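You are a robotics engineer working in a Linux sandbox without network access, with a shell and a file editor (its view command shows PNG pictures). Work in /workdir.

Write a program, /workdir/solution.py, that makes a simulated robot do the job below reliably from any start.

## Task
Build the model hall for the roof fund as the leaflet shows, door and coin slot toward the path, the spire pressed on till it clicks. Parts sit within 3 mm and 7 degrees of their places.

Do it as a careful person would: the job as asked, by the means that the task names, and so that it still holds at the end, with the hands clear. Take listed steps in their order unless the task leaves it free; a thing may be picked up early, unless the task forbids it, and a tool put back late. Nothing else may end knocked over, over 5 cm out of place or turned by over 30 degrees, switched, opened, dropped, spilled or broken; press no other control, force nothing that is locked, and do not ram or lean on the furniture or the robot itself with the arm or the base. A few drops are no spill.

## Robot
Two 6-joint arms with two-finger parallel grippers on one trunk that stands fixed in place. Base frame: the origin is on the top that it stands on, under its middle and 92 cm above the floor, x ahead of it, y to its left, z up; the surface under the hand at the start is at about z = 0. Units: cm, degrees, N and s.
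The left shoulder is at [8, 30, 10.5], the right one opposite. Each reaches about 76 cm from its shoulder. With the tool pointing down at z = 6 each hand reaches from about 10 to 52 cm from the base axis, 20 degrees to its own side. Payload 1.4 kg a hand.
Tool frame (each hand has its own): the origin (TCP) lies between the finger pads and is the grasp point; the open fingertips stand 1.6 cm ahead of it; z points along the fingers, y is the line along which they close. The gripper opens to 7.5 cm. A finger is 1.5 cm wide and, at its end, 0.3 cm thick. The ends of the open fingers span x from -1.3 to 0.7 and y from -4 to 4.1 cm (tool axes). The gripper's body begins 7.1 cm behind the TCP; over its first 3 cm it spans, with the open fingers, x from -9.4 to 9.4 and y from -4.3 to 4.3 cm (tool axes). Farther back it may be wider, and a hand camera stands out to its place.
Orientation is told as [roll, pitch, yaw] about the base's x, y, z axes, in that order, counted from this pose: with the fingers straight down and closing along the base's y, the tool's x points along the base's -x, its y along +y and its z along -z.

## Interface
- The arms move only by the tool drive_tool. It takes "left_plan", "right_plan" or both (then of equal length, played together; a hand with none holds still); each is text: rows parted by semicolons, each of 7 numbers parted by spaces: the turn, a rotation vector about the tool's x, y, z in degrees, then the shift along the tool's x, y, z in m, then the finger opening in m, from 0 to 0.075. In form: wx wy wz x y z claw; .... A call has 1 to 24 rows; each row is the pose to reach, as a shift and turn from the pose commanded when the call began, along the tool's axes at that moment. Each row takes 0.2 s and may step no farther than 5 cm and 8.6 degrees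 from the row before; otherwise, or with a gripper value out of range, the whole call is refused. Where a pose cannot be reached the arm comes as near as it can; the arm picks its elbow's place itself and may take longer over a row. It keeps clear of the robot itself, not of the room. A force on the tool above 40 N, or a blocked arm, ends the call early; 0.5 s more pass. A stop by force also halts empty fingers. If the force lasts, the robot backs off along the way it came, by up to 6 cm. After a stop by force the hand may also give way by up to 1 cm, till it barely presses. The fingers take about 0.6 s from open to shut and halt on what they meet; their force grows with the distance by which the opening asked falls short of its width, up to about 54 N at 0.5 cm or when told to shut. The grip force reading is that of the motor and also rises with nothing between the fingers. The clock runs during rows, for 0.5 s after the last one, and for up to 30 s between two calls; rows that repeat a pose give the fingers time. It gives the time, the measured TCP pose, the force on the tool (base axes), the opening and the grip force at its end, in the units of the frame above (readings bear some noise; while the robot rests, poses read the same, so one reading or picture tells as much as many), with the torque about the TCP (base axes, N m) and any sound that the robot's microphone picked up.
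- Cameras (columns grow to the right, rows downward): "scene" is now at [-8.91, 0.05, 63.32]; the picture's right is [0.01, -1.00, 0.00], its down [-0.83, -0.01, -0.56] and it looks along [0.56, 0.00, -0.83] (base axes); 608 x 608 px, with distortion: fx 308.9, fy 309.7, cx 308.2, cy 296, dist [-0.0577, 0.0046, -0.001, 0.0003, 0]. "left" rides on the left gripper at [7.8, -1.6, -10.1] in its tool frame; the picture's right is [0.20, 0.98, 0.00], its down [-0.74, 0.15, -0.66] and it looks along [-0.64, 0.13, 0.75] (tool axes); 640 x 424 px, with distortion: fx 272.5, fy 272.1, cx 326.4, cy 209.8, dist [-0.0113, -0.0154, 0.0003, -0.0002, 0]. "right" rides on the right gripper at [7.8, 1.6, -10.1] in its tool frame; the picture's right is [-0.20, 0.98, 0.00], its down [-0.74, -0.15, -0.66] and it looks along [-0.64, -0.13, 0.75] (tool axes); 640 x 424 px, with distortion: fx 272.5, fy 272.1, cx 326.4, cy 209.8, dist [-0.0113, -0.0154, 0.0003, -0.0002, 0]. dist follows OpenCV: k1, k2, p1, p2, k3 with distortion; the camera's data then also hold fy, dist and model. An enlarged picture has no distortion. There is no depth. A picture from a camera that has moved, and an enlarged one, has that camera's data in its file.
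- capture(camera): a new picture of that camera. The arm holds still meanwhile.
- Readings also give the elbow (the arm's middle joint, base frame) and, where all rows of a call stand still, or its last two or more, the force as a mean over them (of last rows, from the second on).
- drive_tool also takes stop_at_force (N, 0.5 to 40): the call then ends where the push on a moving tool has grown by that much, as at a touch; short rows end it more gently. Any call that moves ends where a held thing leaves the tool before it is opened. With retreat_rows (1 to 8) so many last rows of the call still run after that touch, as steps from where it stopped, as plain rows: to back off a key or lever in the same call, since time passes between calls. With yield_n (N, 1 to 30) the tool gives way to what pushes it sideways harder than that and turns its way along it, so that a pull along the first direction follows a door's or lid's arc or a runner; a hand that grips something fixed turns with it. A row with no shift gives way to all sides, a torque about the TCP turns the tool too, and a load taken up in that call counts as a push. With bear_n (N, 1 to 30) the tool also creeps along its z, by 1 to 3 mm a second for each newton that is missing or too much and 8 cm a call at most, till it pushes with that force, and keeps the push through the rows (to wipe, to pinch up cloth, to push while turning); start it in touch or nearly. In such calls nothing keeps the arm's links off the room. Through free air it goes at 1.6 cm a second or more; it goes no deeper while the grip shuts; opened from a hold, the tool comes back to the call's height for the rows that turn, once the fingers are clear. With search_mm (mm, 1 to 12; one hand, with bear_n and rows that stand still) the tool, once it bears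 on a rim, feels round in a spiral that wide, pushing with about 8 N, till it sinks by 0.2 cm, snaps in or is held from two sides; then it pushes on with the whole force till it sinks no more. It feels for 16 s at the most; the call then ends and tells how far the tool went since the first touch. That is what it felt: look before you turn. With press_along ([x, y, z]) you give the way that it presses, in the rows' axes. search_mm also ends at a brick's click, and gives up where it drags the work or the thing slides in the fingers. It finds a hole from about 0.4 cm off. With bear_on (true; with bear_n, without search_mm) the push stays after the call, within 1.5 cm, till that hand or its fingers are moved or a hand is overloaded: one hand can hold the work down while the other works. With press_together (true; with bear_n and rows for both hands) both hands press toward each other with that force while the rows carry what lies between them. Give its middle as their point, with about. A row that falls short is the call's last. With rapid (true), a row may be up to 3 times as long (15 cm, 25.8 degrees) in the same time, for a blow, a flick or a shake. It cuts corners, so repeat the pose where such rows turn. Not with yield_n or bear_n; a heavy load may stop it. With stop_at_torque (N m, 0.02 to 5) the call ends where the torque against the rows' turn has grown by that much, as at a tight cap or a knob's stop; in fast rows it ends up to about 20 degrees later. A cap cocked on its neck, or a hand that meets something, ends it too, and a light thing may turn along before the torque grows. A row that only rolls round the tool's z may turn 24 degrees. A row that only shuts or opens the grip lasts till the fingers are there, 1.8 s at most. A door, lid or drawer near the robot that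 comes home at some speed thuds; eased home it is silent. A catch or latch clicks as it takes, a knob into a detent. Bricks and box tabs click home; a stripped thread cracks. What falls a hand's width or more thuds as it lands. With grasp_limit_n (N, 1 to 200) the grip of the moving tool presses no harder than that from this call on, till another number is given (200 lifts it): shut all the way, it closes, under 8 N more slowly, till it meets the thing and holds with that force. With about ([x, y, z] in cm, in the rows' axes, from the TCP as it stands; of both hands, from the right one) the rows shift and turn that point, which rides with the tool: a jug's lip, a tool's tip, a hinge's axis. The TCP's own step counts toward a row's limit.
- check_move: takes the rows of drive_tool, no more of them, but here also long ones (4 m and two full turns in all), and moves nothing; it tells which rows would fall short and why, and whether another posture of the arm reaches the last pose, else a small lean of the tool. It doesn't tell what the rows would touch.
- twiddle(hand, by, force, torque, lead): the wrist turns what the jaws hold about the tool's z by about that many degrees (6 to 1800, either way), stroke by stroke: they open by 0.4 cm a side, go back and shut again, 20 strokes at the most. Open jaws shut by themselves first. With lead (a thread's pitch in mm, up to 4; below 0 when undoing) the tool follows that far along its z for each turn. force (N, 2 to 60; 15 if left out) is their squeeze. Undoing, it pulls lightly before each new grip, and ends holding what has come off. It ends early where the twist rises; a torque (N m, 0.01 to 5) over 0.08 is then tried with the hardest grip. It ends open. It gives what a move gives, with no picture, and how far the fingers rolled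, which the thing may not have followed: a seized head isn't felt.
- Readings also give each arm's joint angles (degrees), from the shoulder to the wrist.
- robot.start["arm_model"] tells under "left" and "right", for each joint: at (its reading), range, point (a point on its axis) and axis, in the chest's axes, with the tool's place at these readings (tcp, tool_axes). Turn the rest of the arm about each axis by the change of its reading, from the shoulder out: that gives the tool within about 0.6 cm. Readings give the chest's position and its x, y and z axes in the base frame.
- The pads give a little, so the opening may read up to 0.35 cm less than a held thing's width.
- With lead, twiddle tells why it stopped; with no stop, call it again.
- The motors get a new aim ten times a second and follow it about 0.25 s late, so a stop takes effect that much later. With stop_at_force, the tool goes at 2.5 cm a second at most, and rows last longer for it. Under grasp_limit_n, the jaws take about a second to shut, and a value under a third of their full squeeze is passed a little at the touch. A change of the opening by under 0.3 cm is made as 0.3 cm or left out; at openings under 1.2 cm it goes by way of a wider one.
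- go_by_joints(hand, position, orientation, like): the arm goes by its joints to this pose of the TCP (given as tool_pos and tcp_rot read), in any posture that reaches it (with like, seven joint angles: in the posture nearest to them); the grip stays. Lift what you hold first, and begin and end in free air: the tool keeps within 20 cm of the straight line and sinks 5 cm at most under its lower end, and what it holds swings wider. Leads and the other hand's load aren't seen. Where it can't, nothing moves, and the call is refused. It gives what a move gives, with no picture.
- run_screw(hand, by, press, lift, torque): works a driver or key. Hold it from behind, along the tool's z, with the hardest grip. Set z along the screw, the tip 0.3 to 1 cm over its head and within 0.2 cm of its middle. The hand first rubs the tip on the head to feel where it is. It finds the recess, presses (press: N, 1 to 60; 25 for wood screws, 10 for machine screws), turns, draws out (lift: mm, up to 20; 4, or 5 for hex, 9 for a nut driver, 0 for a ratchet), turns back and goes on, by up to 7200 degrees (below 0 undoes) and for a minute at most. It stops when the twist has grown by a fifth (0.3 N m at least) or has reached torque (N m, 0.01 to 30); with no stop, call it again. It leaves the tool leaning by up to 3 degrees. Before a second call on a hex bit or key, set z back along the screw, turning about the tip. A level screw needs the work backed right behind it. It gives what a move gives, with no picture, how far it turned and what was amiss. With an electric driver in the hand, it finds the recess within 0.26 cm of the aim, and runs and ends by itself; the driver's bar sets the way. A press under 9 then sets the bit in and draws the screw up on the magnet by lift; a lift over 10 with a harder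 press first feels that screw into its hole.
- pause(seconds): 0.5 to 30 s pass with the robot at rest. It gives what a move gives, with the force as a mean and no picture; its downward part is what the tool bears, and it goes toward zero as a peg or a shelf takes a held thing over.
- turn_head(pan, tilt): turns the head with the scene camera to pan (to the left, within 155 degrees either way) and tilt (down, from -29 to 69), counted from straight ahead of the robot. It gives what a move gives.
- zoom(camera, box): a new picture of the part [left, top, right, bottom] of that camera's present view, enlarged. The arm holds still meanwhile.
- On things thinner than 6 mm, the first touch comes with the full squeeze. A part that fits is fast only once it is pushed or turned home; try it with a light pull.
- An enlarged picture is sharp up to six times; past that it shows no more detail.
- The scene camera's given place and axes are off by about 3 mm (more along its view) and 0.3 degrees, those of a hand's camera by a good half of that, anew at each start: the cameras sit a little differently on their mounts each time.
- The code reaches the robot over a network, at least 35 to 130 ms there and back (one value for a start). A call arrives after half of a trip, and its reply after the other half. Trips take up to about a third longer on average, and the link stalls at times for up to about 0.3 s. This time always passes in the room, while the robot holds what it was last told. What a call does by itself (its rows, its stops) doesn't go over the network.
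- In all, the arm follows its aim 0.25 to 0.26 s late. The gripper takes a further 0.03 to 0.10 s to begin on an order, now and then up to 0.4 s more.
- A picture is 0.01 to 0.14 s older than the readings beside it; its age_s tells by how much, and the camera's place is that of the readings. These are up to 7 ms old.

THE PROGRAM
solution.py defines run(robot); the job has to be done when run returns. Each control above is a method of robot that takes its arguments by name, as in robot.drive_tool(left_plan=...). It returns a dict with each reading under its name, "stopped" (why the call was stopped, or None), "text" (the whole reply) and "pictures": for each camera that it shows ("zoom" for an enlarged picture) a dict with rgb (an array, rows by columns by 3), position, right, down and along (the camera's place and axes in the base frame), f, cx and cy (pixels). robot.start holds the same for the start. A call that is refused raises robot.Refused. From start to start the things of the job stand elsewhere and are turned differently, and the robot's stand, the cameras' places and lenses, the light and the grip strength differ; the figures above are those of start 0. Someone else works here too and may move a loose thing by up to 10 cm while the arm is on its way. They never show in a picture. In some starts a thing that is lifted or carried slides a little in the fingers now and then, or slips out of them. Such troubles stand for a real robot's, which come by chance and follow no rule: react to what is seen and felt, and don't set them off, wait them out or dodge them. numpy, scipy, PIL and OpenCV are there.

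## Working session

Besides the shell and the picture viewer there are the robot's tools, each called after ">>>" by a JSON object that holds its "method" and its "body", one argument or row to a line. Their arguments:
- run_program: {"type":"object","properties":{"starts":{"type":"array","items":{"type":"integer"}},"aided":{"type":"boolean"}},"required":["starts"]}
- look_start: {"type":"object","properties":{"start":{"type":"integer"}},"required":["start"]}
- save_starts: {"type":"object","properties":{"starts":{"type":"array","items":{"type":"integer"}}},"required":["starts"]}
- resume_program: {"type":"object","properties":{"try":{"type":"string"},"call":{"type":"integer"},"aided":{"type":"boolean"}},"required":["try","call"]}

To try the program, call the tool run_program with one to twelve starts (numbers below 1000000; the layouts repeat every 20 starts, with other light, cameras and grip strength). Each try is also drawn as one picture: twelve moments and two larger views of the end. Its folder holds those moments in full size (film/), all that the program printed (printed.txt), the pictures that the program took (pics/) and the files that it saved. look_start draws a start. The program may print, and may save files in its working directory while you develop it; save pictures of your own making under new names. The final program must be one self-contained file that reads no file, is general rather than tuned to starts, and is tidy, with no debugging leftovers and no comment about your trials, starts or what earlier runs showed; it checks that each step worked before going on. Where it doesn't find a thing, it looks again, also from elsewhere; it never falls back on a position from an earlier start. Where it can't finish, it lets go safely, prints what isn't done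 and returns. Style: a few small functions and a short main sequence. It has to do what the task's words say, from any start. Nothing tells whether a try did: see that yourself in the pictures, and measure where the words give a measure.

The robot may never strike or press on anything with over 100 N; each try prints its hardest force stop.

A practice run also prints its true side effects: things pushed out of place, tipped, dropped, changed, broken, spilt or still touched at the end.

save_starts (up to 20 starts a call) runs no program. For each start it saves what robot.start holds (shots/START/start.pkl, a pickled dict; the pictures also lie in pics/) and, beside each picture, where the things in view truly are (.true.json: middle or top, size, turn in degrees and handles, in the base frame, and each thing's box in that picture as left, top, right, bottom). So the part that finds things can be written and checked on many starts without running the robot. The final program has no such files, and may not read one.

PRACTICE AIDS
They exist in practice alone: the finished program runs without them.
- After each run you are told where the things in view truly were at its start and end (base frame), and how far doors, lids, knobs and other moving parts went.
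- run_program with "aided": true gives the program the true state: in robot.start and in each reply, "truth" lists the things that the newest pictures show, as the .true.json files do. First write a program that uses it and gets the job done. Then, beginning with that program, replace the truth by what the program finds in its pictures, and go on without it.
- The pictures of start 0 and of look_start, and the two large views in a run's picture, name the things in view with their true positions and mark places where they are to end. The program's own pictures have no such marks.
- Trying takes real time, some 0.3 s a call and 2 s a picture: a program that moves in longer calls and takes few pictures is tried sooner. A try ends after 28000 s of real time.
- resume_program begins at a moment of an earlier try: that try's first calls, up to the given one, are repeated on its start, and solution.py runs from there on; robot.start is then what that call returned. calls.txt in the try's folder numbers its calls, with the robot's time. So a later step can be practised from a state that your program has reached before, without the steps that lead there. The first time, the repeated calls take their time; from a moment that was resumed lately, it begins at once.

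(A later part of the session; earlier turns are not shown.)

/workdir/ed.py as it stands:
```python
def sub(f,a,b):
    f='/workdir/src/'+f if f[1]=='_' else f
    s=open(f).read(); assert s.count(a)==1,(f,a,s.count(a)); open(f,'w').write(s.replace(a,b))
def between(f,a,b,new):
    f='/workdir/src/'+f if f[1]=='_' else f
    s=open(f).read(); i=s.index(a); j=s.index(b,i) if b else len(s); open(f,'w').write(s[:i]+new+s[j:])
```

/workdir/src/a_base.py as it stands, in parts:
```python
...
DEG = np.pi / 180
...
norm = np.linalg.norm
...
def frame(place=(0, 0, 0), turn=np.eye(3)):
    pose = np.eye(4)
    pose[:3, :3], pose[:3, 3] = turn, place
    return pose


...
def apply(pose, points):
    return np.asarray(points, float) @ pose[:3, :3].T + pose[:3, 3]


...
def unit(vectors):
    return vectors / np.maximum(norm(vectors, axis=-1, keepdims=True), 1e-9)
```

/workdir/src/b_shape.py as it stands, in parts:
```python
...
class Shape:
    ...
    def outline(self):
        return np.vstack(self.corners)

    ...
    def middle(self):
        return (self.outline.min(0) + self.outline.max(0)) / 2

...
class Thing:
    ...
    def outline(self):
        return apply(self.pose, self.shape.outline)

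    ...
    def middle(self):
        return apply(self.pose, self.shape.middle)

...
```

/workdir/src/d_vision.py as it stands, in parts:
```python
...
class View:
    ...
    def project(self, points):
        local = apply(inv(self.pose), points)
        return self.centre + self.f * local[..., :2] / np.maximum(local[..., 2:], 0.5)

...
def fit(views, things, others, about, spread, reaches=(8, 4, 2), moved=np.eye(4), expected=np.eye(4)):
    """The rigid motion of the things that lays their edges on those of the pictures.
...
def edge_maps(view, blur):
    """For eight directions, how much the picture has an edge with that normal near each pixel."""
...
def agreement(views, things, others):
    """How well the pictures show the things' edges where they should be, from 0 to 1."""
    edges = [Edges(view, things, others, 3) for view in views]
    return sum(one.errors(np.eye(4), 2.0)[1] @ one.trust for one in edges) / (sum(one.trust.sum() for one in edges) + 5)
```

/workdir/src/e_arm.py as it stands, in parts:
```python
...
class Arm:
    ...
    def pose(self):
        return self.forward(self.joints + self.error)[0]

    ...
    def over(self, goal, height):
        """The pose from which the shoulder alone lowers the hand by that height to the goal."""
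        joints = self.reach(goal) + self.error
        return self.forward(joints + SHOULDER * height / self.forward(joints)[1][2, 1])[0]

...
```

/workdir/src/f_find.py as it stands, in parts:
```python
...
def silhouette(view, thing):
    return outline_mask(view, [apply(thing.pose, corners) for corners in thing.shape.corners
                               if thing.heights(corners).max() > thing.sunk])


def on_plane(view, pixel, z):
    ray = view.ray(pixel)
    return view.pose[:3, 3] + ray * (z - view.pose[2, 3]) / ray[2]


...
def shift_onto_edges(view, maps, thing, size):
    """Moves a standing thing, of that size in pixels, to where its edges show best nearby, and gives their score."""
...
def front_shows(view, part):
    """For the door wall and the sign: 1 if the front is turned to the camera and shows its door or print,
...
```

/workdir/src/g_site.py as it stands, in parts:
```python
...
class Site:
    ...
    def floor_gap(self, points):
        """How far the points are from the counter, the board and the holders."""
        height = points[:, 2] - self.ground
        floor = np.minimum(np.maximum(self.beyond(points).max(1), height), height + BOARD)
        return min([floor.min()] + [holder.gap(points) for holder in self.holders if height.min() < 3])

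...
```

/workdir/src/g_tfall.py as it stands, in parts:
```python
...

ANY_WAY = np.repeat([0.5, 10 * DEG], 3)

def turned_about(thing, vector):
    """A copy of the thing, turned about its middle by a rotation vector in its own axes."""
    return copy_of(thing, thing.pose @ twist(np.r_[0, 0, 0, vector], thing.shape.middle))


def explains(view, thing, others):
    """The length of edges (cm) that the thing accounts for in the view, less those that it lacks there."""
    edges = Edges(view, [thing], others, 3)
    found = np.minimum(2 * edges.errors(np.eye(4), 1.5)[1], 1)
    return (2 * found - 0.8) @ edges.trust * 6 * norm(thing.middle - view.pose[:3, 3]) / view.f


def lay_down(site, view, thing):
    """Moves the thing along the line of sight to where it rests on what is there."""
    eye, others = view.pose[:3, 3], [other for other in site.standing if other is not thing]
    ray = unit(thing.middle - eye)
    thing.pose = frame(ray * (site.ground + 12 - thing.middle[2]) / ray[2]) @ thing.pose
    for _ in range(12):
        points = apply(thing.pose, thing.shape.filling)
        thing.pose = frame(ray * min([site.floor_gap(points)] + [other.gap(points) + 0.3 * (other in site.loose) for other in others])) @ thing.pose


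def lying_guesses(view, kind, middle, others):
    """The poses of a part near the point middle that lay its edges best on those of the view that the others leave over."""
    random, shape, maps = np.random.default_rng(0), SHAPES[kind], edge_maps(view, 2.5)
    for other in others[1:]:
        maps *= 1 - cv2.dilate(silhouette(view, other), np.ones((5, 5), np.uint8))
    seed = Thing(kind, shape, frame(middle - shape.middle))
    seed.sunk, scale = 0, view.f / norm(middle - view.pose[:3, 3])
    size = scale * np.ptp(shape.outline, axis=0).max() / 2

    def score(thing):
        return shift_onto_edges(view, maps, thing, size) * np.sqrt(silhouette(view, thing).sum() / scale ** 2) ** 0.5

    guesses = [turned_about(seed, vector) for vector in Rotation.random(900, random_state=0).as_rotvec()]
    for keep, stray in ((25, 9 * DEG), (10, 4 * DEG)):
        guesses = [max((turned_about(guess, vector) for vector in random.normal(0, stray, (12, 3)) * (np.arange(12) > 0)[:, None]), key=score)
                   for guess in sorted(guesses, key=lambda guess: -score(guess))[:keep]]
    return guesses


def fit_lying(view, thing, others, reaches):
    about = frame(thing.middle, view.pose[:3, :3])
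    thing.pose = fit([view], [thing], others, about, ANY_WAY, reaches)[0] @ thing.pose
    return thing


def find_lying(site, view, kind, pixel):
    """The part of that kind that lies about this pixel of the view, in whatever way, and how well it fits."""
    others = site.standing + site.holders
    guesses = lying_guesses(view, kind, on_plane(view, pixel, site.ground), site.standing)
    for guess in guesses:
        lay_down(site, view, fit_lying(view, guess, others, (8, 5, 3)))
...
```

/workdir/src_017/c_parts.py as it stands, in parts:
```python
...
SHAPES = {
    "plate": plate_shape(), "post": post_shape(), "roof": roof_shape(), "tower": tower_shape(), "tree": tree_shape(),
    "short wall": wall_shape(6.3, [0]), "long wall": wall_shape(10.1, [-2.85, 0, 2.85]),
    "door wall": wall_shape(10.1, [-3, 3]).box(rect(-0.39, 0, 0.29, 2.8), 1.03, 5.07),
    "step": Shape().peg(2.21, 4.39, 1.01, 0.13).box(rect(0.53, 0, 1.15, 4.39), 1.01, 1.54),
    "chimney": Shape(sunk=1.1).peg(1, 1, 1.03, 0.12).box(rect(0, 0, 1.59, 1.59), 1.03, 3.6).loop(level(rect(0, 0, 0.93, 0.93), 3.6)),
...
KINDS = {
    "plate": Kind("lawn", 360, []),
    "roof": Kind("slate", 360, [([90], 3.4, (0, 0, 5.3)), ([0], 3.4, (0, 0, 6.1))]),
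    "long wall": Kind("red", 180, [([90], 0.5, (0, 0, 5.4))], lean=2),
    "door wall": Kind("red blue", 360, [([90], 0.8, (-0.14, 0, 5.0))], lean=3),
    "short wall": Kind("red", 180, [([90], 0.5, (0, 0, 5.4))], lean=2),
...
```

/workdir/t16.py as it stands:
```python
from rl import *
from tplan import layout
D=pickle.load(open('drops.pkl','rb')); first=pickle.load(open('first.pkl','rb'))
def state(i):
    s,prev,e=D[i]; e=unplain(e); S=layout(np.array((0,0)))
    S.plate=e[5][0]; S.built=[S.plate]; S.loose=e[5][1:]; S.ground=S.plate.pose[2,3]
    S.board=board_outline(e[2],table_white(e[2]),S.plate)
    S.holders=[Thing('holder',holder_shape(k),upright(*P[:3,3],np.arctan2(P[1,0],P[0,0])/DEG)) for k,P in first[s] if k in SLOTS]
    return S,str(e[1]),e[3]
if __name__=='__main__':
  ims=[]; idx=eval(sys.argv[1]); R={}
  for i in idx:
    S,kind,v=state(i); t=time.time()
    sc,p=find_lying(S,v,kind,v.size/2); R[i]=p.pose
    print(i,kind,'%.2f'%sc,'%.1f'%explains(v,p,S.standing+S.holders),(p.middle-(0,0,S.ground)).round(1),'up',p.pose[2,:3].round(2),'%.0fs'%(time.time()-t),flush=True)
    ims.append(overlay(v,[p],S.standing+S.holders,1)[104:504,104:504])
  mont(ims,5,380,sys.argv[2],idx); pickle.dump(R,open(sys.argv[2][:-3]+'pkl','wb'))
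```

View /workdir/pics/d0.png

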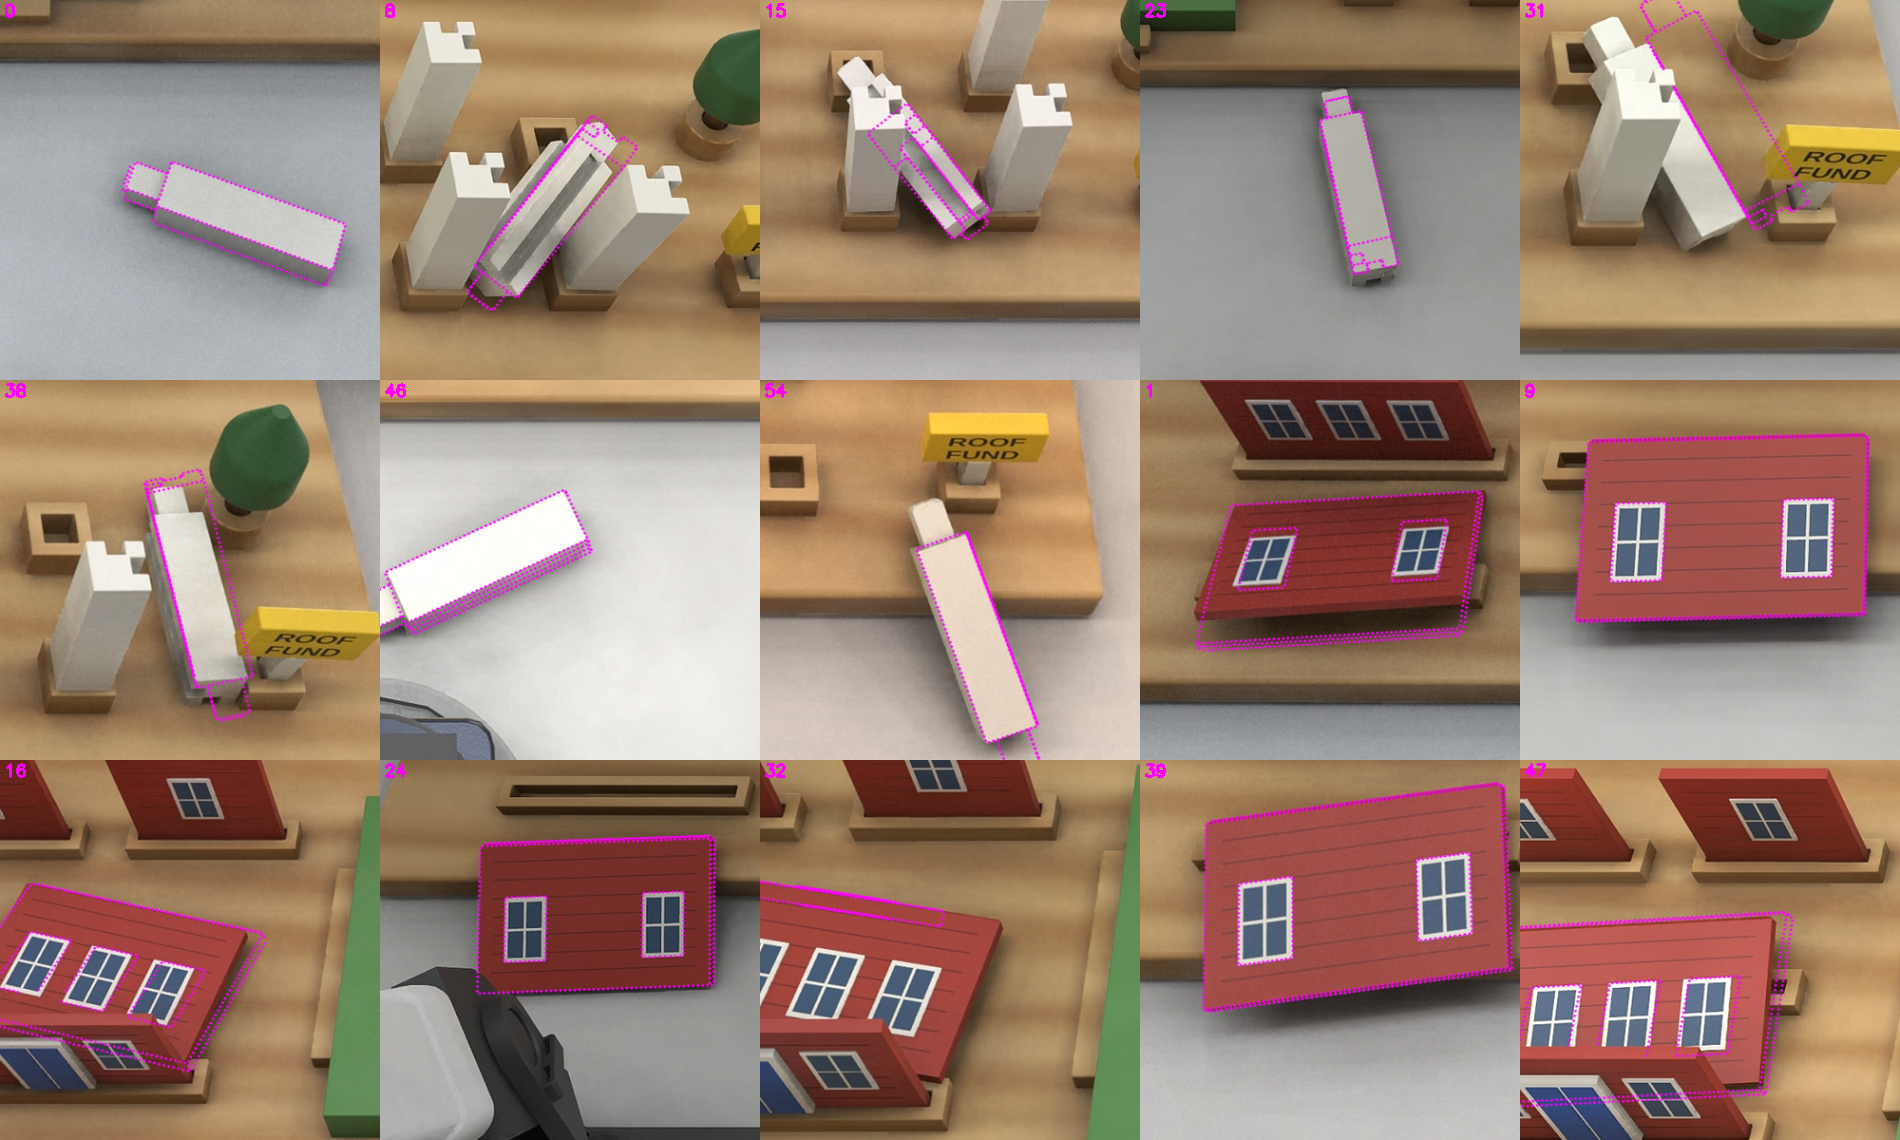

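View /workdir/pics/d1.png

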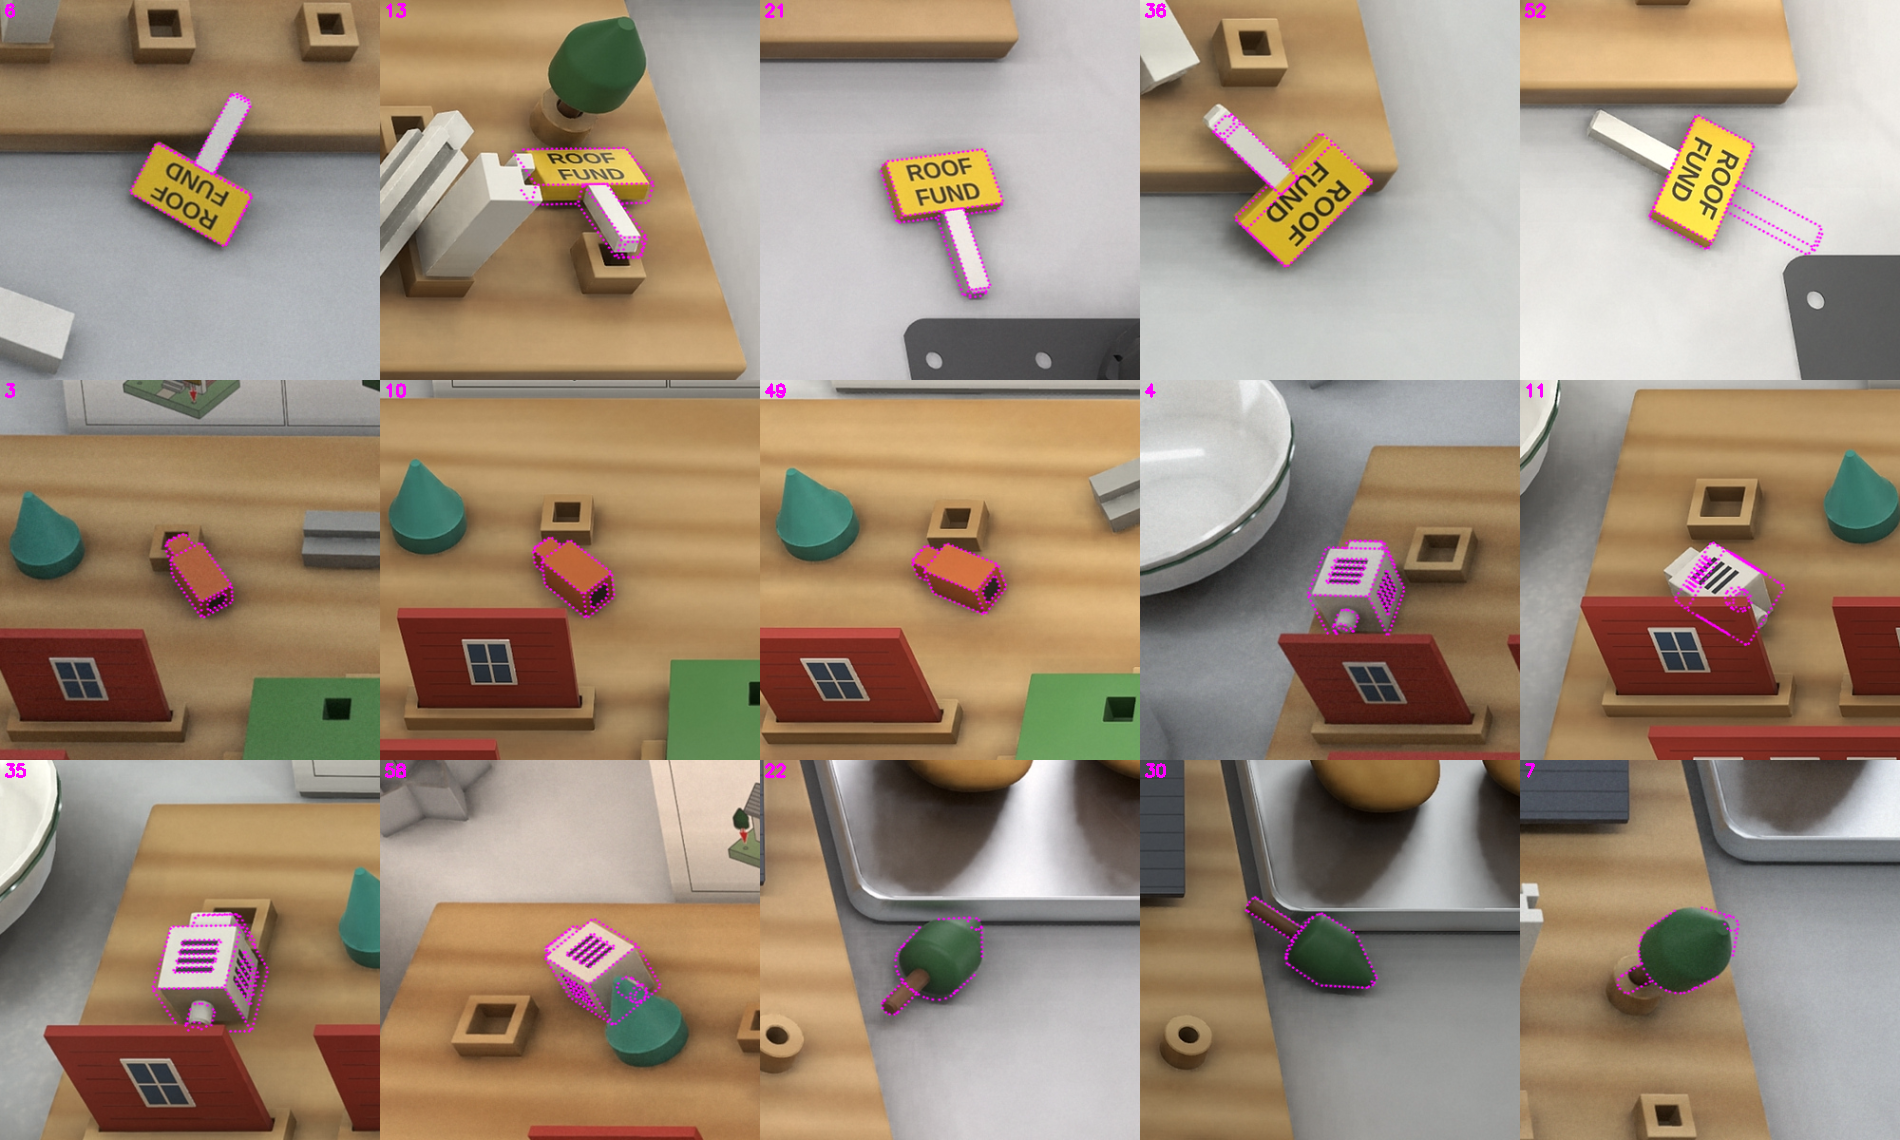

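```bash
cd /workdir && python3 - <<'E'
from ed import *
between('g_tfall.py','def lay_down',None,'''def lay_down(site, view, thing):
    """Moves the thing along the line of sight to the farthest place where it has room, so that it rests on what is there."""
    ray = unit(thing.middle - view.pose[:3, 3])
    thing.pose = frame(ray * (site.ground - BOARD - thing.outline[:, 2].min()) / ray[2]) @ thing.pose
    for _ in range(80):
        points = apply(thing.pose, thing.shape.filling)
        gap = min([site.floor_gap(points)] + [other.gap(points) + 0.25 * (other in site.loose) for other in site.standing])
        if gap > -0.05:
            break
        thing.pose = frame(ray * min(gap, -0.1)) @ thing.pose


def lying_guesses(view, kind, middle, others):
    """The poses of a part near the point middle that lay its edges best on those of the view that the others leave over."""
    random, shape, maps = np.random.default_rng(0), SHAPES[kind], edge_maps(view, 2.5)
    for other in others[1:]:
        maps *= 1 - cv2.dilate(silhouette(view, other), np.ones((5, 5), np.uint8))
    seed = Thing(kind, shape, frame(middle - shape.middle))
    seed.sunk, size = 0, view.f / norm(middle - view.pose[:3, 3]) * np.ptp(shape.outline, axis=0).max() / 2

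    def score(thing):
        return shift_onto_edges(view, maps, thing, size) * cv2.contourArea(cv2.convexHull(np.float32(view.project(thing.outline)))) ** 0.25

    guesses = [turned_about(seed, vector) for vector in Rotation.random(5000, random_state=0).as_rotvec()]
    guesses = [guess for guess in guesses if np.ptp(guess.outline[:, 2]) < np.ptp(shape.outline, axis=0).min() + 3.5]
    for keep, stray in ((100, 7 * DEG), (50, 3 * DEG)):
        guesses = [max((turned_about(guess, vector) for vector in np.r_[[(0, 0, 0)], random.normal(0, stray, (10, 3))]), key=score)
                   for guess in sorted(guesses, key=lambda guess: -score(guess))[:keep]]
    return guesses


def find_lying(site, view, kind, pixel):
    """The part of that kind that lies about this pixel of the view, in whatever way, and how well it fits."""
    others = site.standing + site.holders

    def settled(thing):
        for reaches in ((8, 5), (5, 3), (3, 2)):
            lay_down(site, view, thing)
            thing.pose = fit([view], [thing], others, frame(thing.middle, view.pose[:3, :3]), ANY_WAY, reaches)[0] @ thing.pose
        lay_down(site, view, thing)
        return thing

    def merit(thing):
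        return explains(view, thing, others) + 5 * (kind in ("door wall", "sign") and front_shows(view, thing)) - 2 * thing.middle[2]

    best = max(map(settled, lying_guesses(view, kind, on_plane(view, pixel, site.ground), site.standing)), key=merit)
    spins = range(0, KINDS[kind].period, 90 if kind == "post" else 180)
    alike = [turned_about(turned_about(best, (0, 0, spin * DEG)), (0, flip, 0)) for spin in spins for flip in (0, np.pi)]
    best = max(map(settled, alike), key=merit)
    return agreement([view], [best], others), best
''')
sub('g_tfall.py','ANY_WAY = np.repeat([0.5, 10 * DEG], 3)','ANY_WAY = np.repeat([0.3, 10 * DEG], 3)')
E
export OMP_NUM_THREADS=1 OPENBLAS_NUM_THREADS=1
timeout 570 python3 t16.py "[0,8,15,23,31,38,46,54,1,9,16,24,32,39,47]" pics/d0.png > o1.txt 2>&1 & timeout 570 python3 t16.py "[6,13,21,36,52,3,10,49,4,11,35,58,22,30,7]" pics/d1.png; wait; cat o1.txt; python3 -c "
import cv2,numpy as np
cv2.imwrite('pics/m.png',cv2.resize(np.vstack([cv2.imread('pics/d%d.png'%i) for i in (0,1)]),None,fx=.85,fy=.85,interpolation=cv2.INTER_AREA))"
```

```text
6 sign 0.87 32.1 [ 19.  -16.6  -0.2] up [-0.9  -0.   -0.43] 5s
13 sign 0.80 32.9 [ 25.9 -31.8   1.3] up [-0.94  0.01 -0.35] 5s
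21 sign 0.77 30.1 [ 12.4 -23.2  -1.6] up [-1.    0.    0.01] 5s
36 sign 0.83 31.4 [ 19.9 -22.7   0.4] up [-0.78  0.47 -0.42] 6s
52 sign 0.87 30.4 [ 12.6 -16.1  -1.6] up [-1.   -0.01  0.  ] 5s
3 chimney 0.77 19.8 [44.2 18.   1.2] up [ 0.   -0.96 -0.27] 6s
10 chimney 0.85 21.8 [42.3  9.1  0.8] up [-0.   -1.   -0.01] 7s
49 chimney 0.87 24.1 [37.8 24.   0.8] up [-0.01 -1.   -0.02] 6s
4 tower 0.86 49.0 [43.5 34.3  1.3] up [ 1.    0.01 -0.01] 12s
11 tower 0.90 33.6 [40.1 20.6  1.3] up [ 0.   -1.   -0.01] 13s
35 tower 0.88 51.7 [42.8 30.4  1.5] up [ 0.    0.99 -0.17] 13s
58 tower 0.60 26.3 [40.8 34.7  4.5] up [ 1.   -0.01  0.03] 16s
22 tree 0.51 13.1 [ 34.8 -30.7  -0.4] up [-0.06  1.   -0.06] 7s
30 tree 0.69 17.8 [ 36.2 -23.5   0.6] up [-0.98  0.2   0.07] 8s
7 tree 0.47 3.9 [ 31.2 -23.7   2.4] up [ 0.73 -0.39  0.57] 8s
0 post 0.72 23.5 [13.5 -6.7 -1. ] up [-0.    1.   -0.02] 9s
8 post 0.73 43.5 [ 25.8 -24.1   2.1] up [ 0.55 -0.83 -0.07] 11s
15 post 0.81 53.2 [ 24.8 -11.7   2.8] up [ 0.86 -0.44 -0.25] 10s
23 post 0.82 46.8 [15.1 -3.9 -1. ] up [-0.99  0.12  0.01] 9s
31 post 0.75 29.9 [ 26.3 -18.2   2.3] up [ 0.44  0.85 -0.29] 11s
38 post 0.72 36.7 [ 26.5 -19.5   0.9] up [-1. -0. -0.] 12s
46 post 0.68 32.4 [ 9.1 -2.9 -0.4] up [-0.95  0.23  0.21] 11s
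54 post 0.87 54.6 [ 14.  -11.5   0.6] up [-0.91  0.26 -0.32] 10s
1 door wall 0.89 75.4 [25.2 25.1  1.3] up [0.94 0.04 0.33] 9s
9 door wall 0.86 35.1 [20.9 14.2  0.7] up [ 0.96  0.   -0.27] 10s
16 long wall 0.84 44.4 [28.2 24.1  1.1] up [-1.    0.01 -0.  ] 9s
24 door wall 0.89 67.4 [18.3 30.5 -0.3] up [ 0.87  0.   -0.49] 8s
32 long wall 0.81 41.1 [28.6 23.3  1.1] up [-1.    0.01 -0.  ] 10s
39 door wall 0.86 59.0 [21.1 25.   0.8] up [ 0.96 -0.03 -0.26] 10s
47 long wall 0.83 49.3 [23.7 30.8  1.1] up [-0.97  0.01 -0.25] 8s
```

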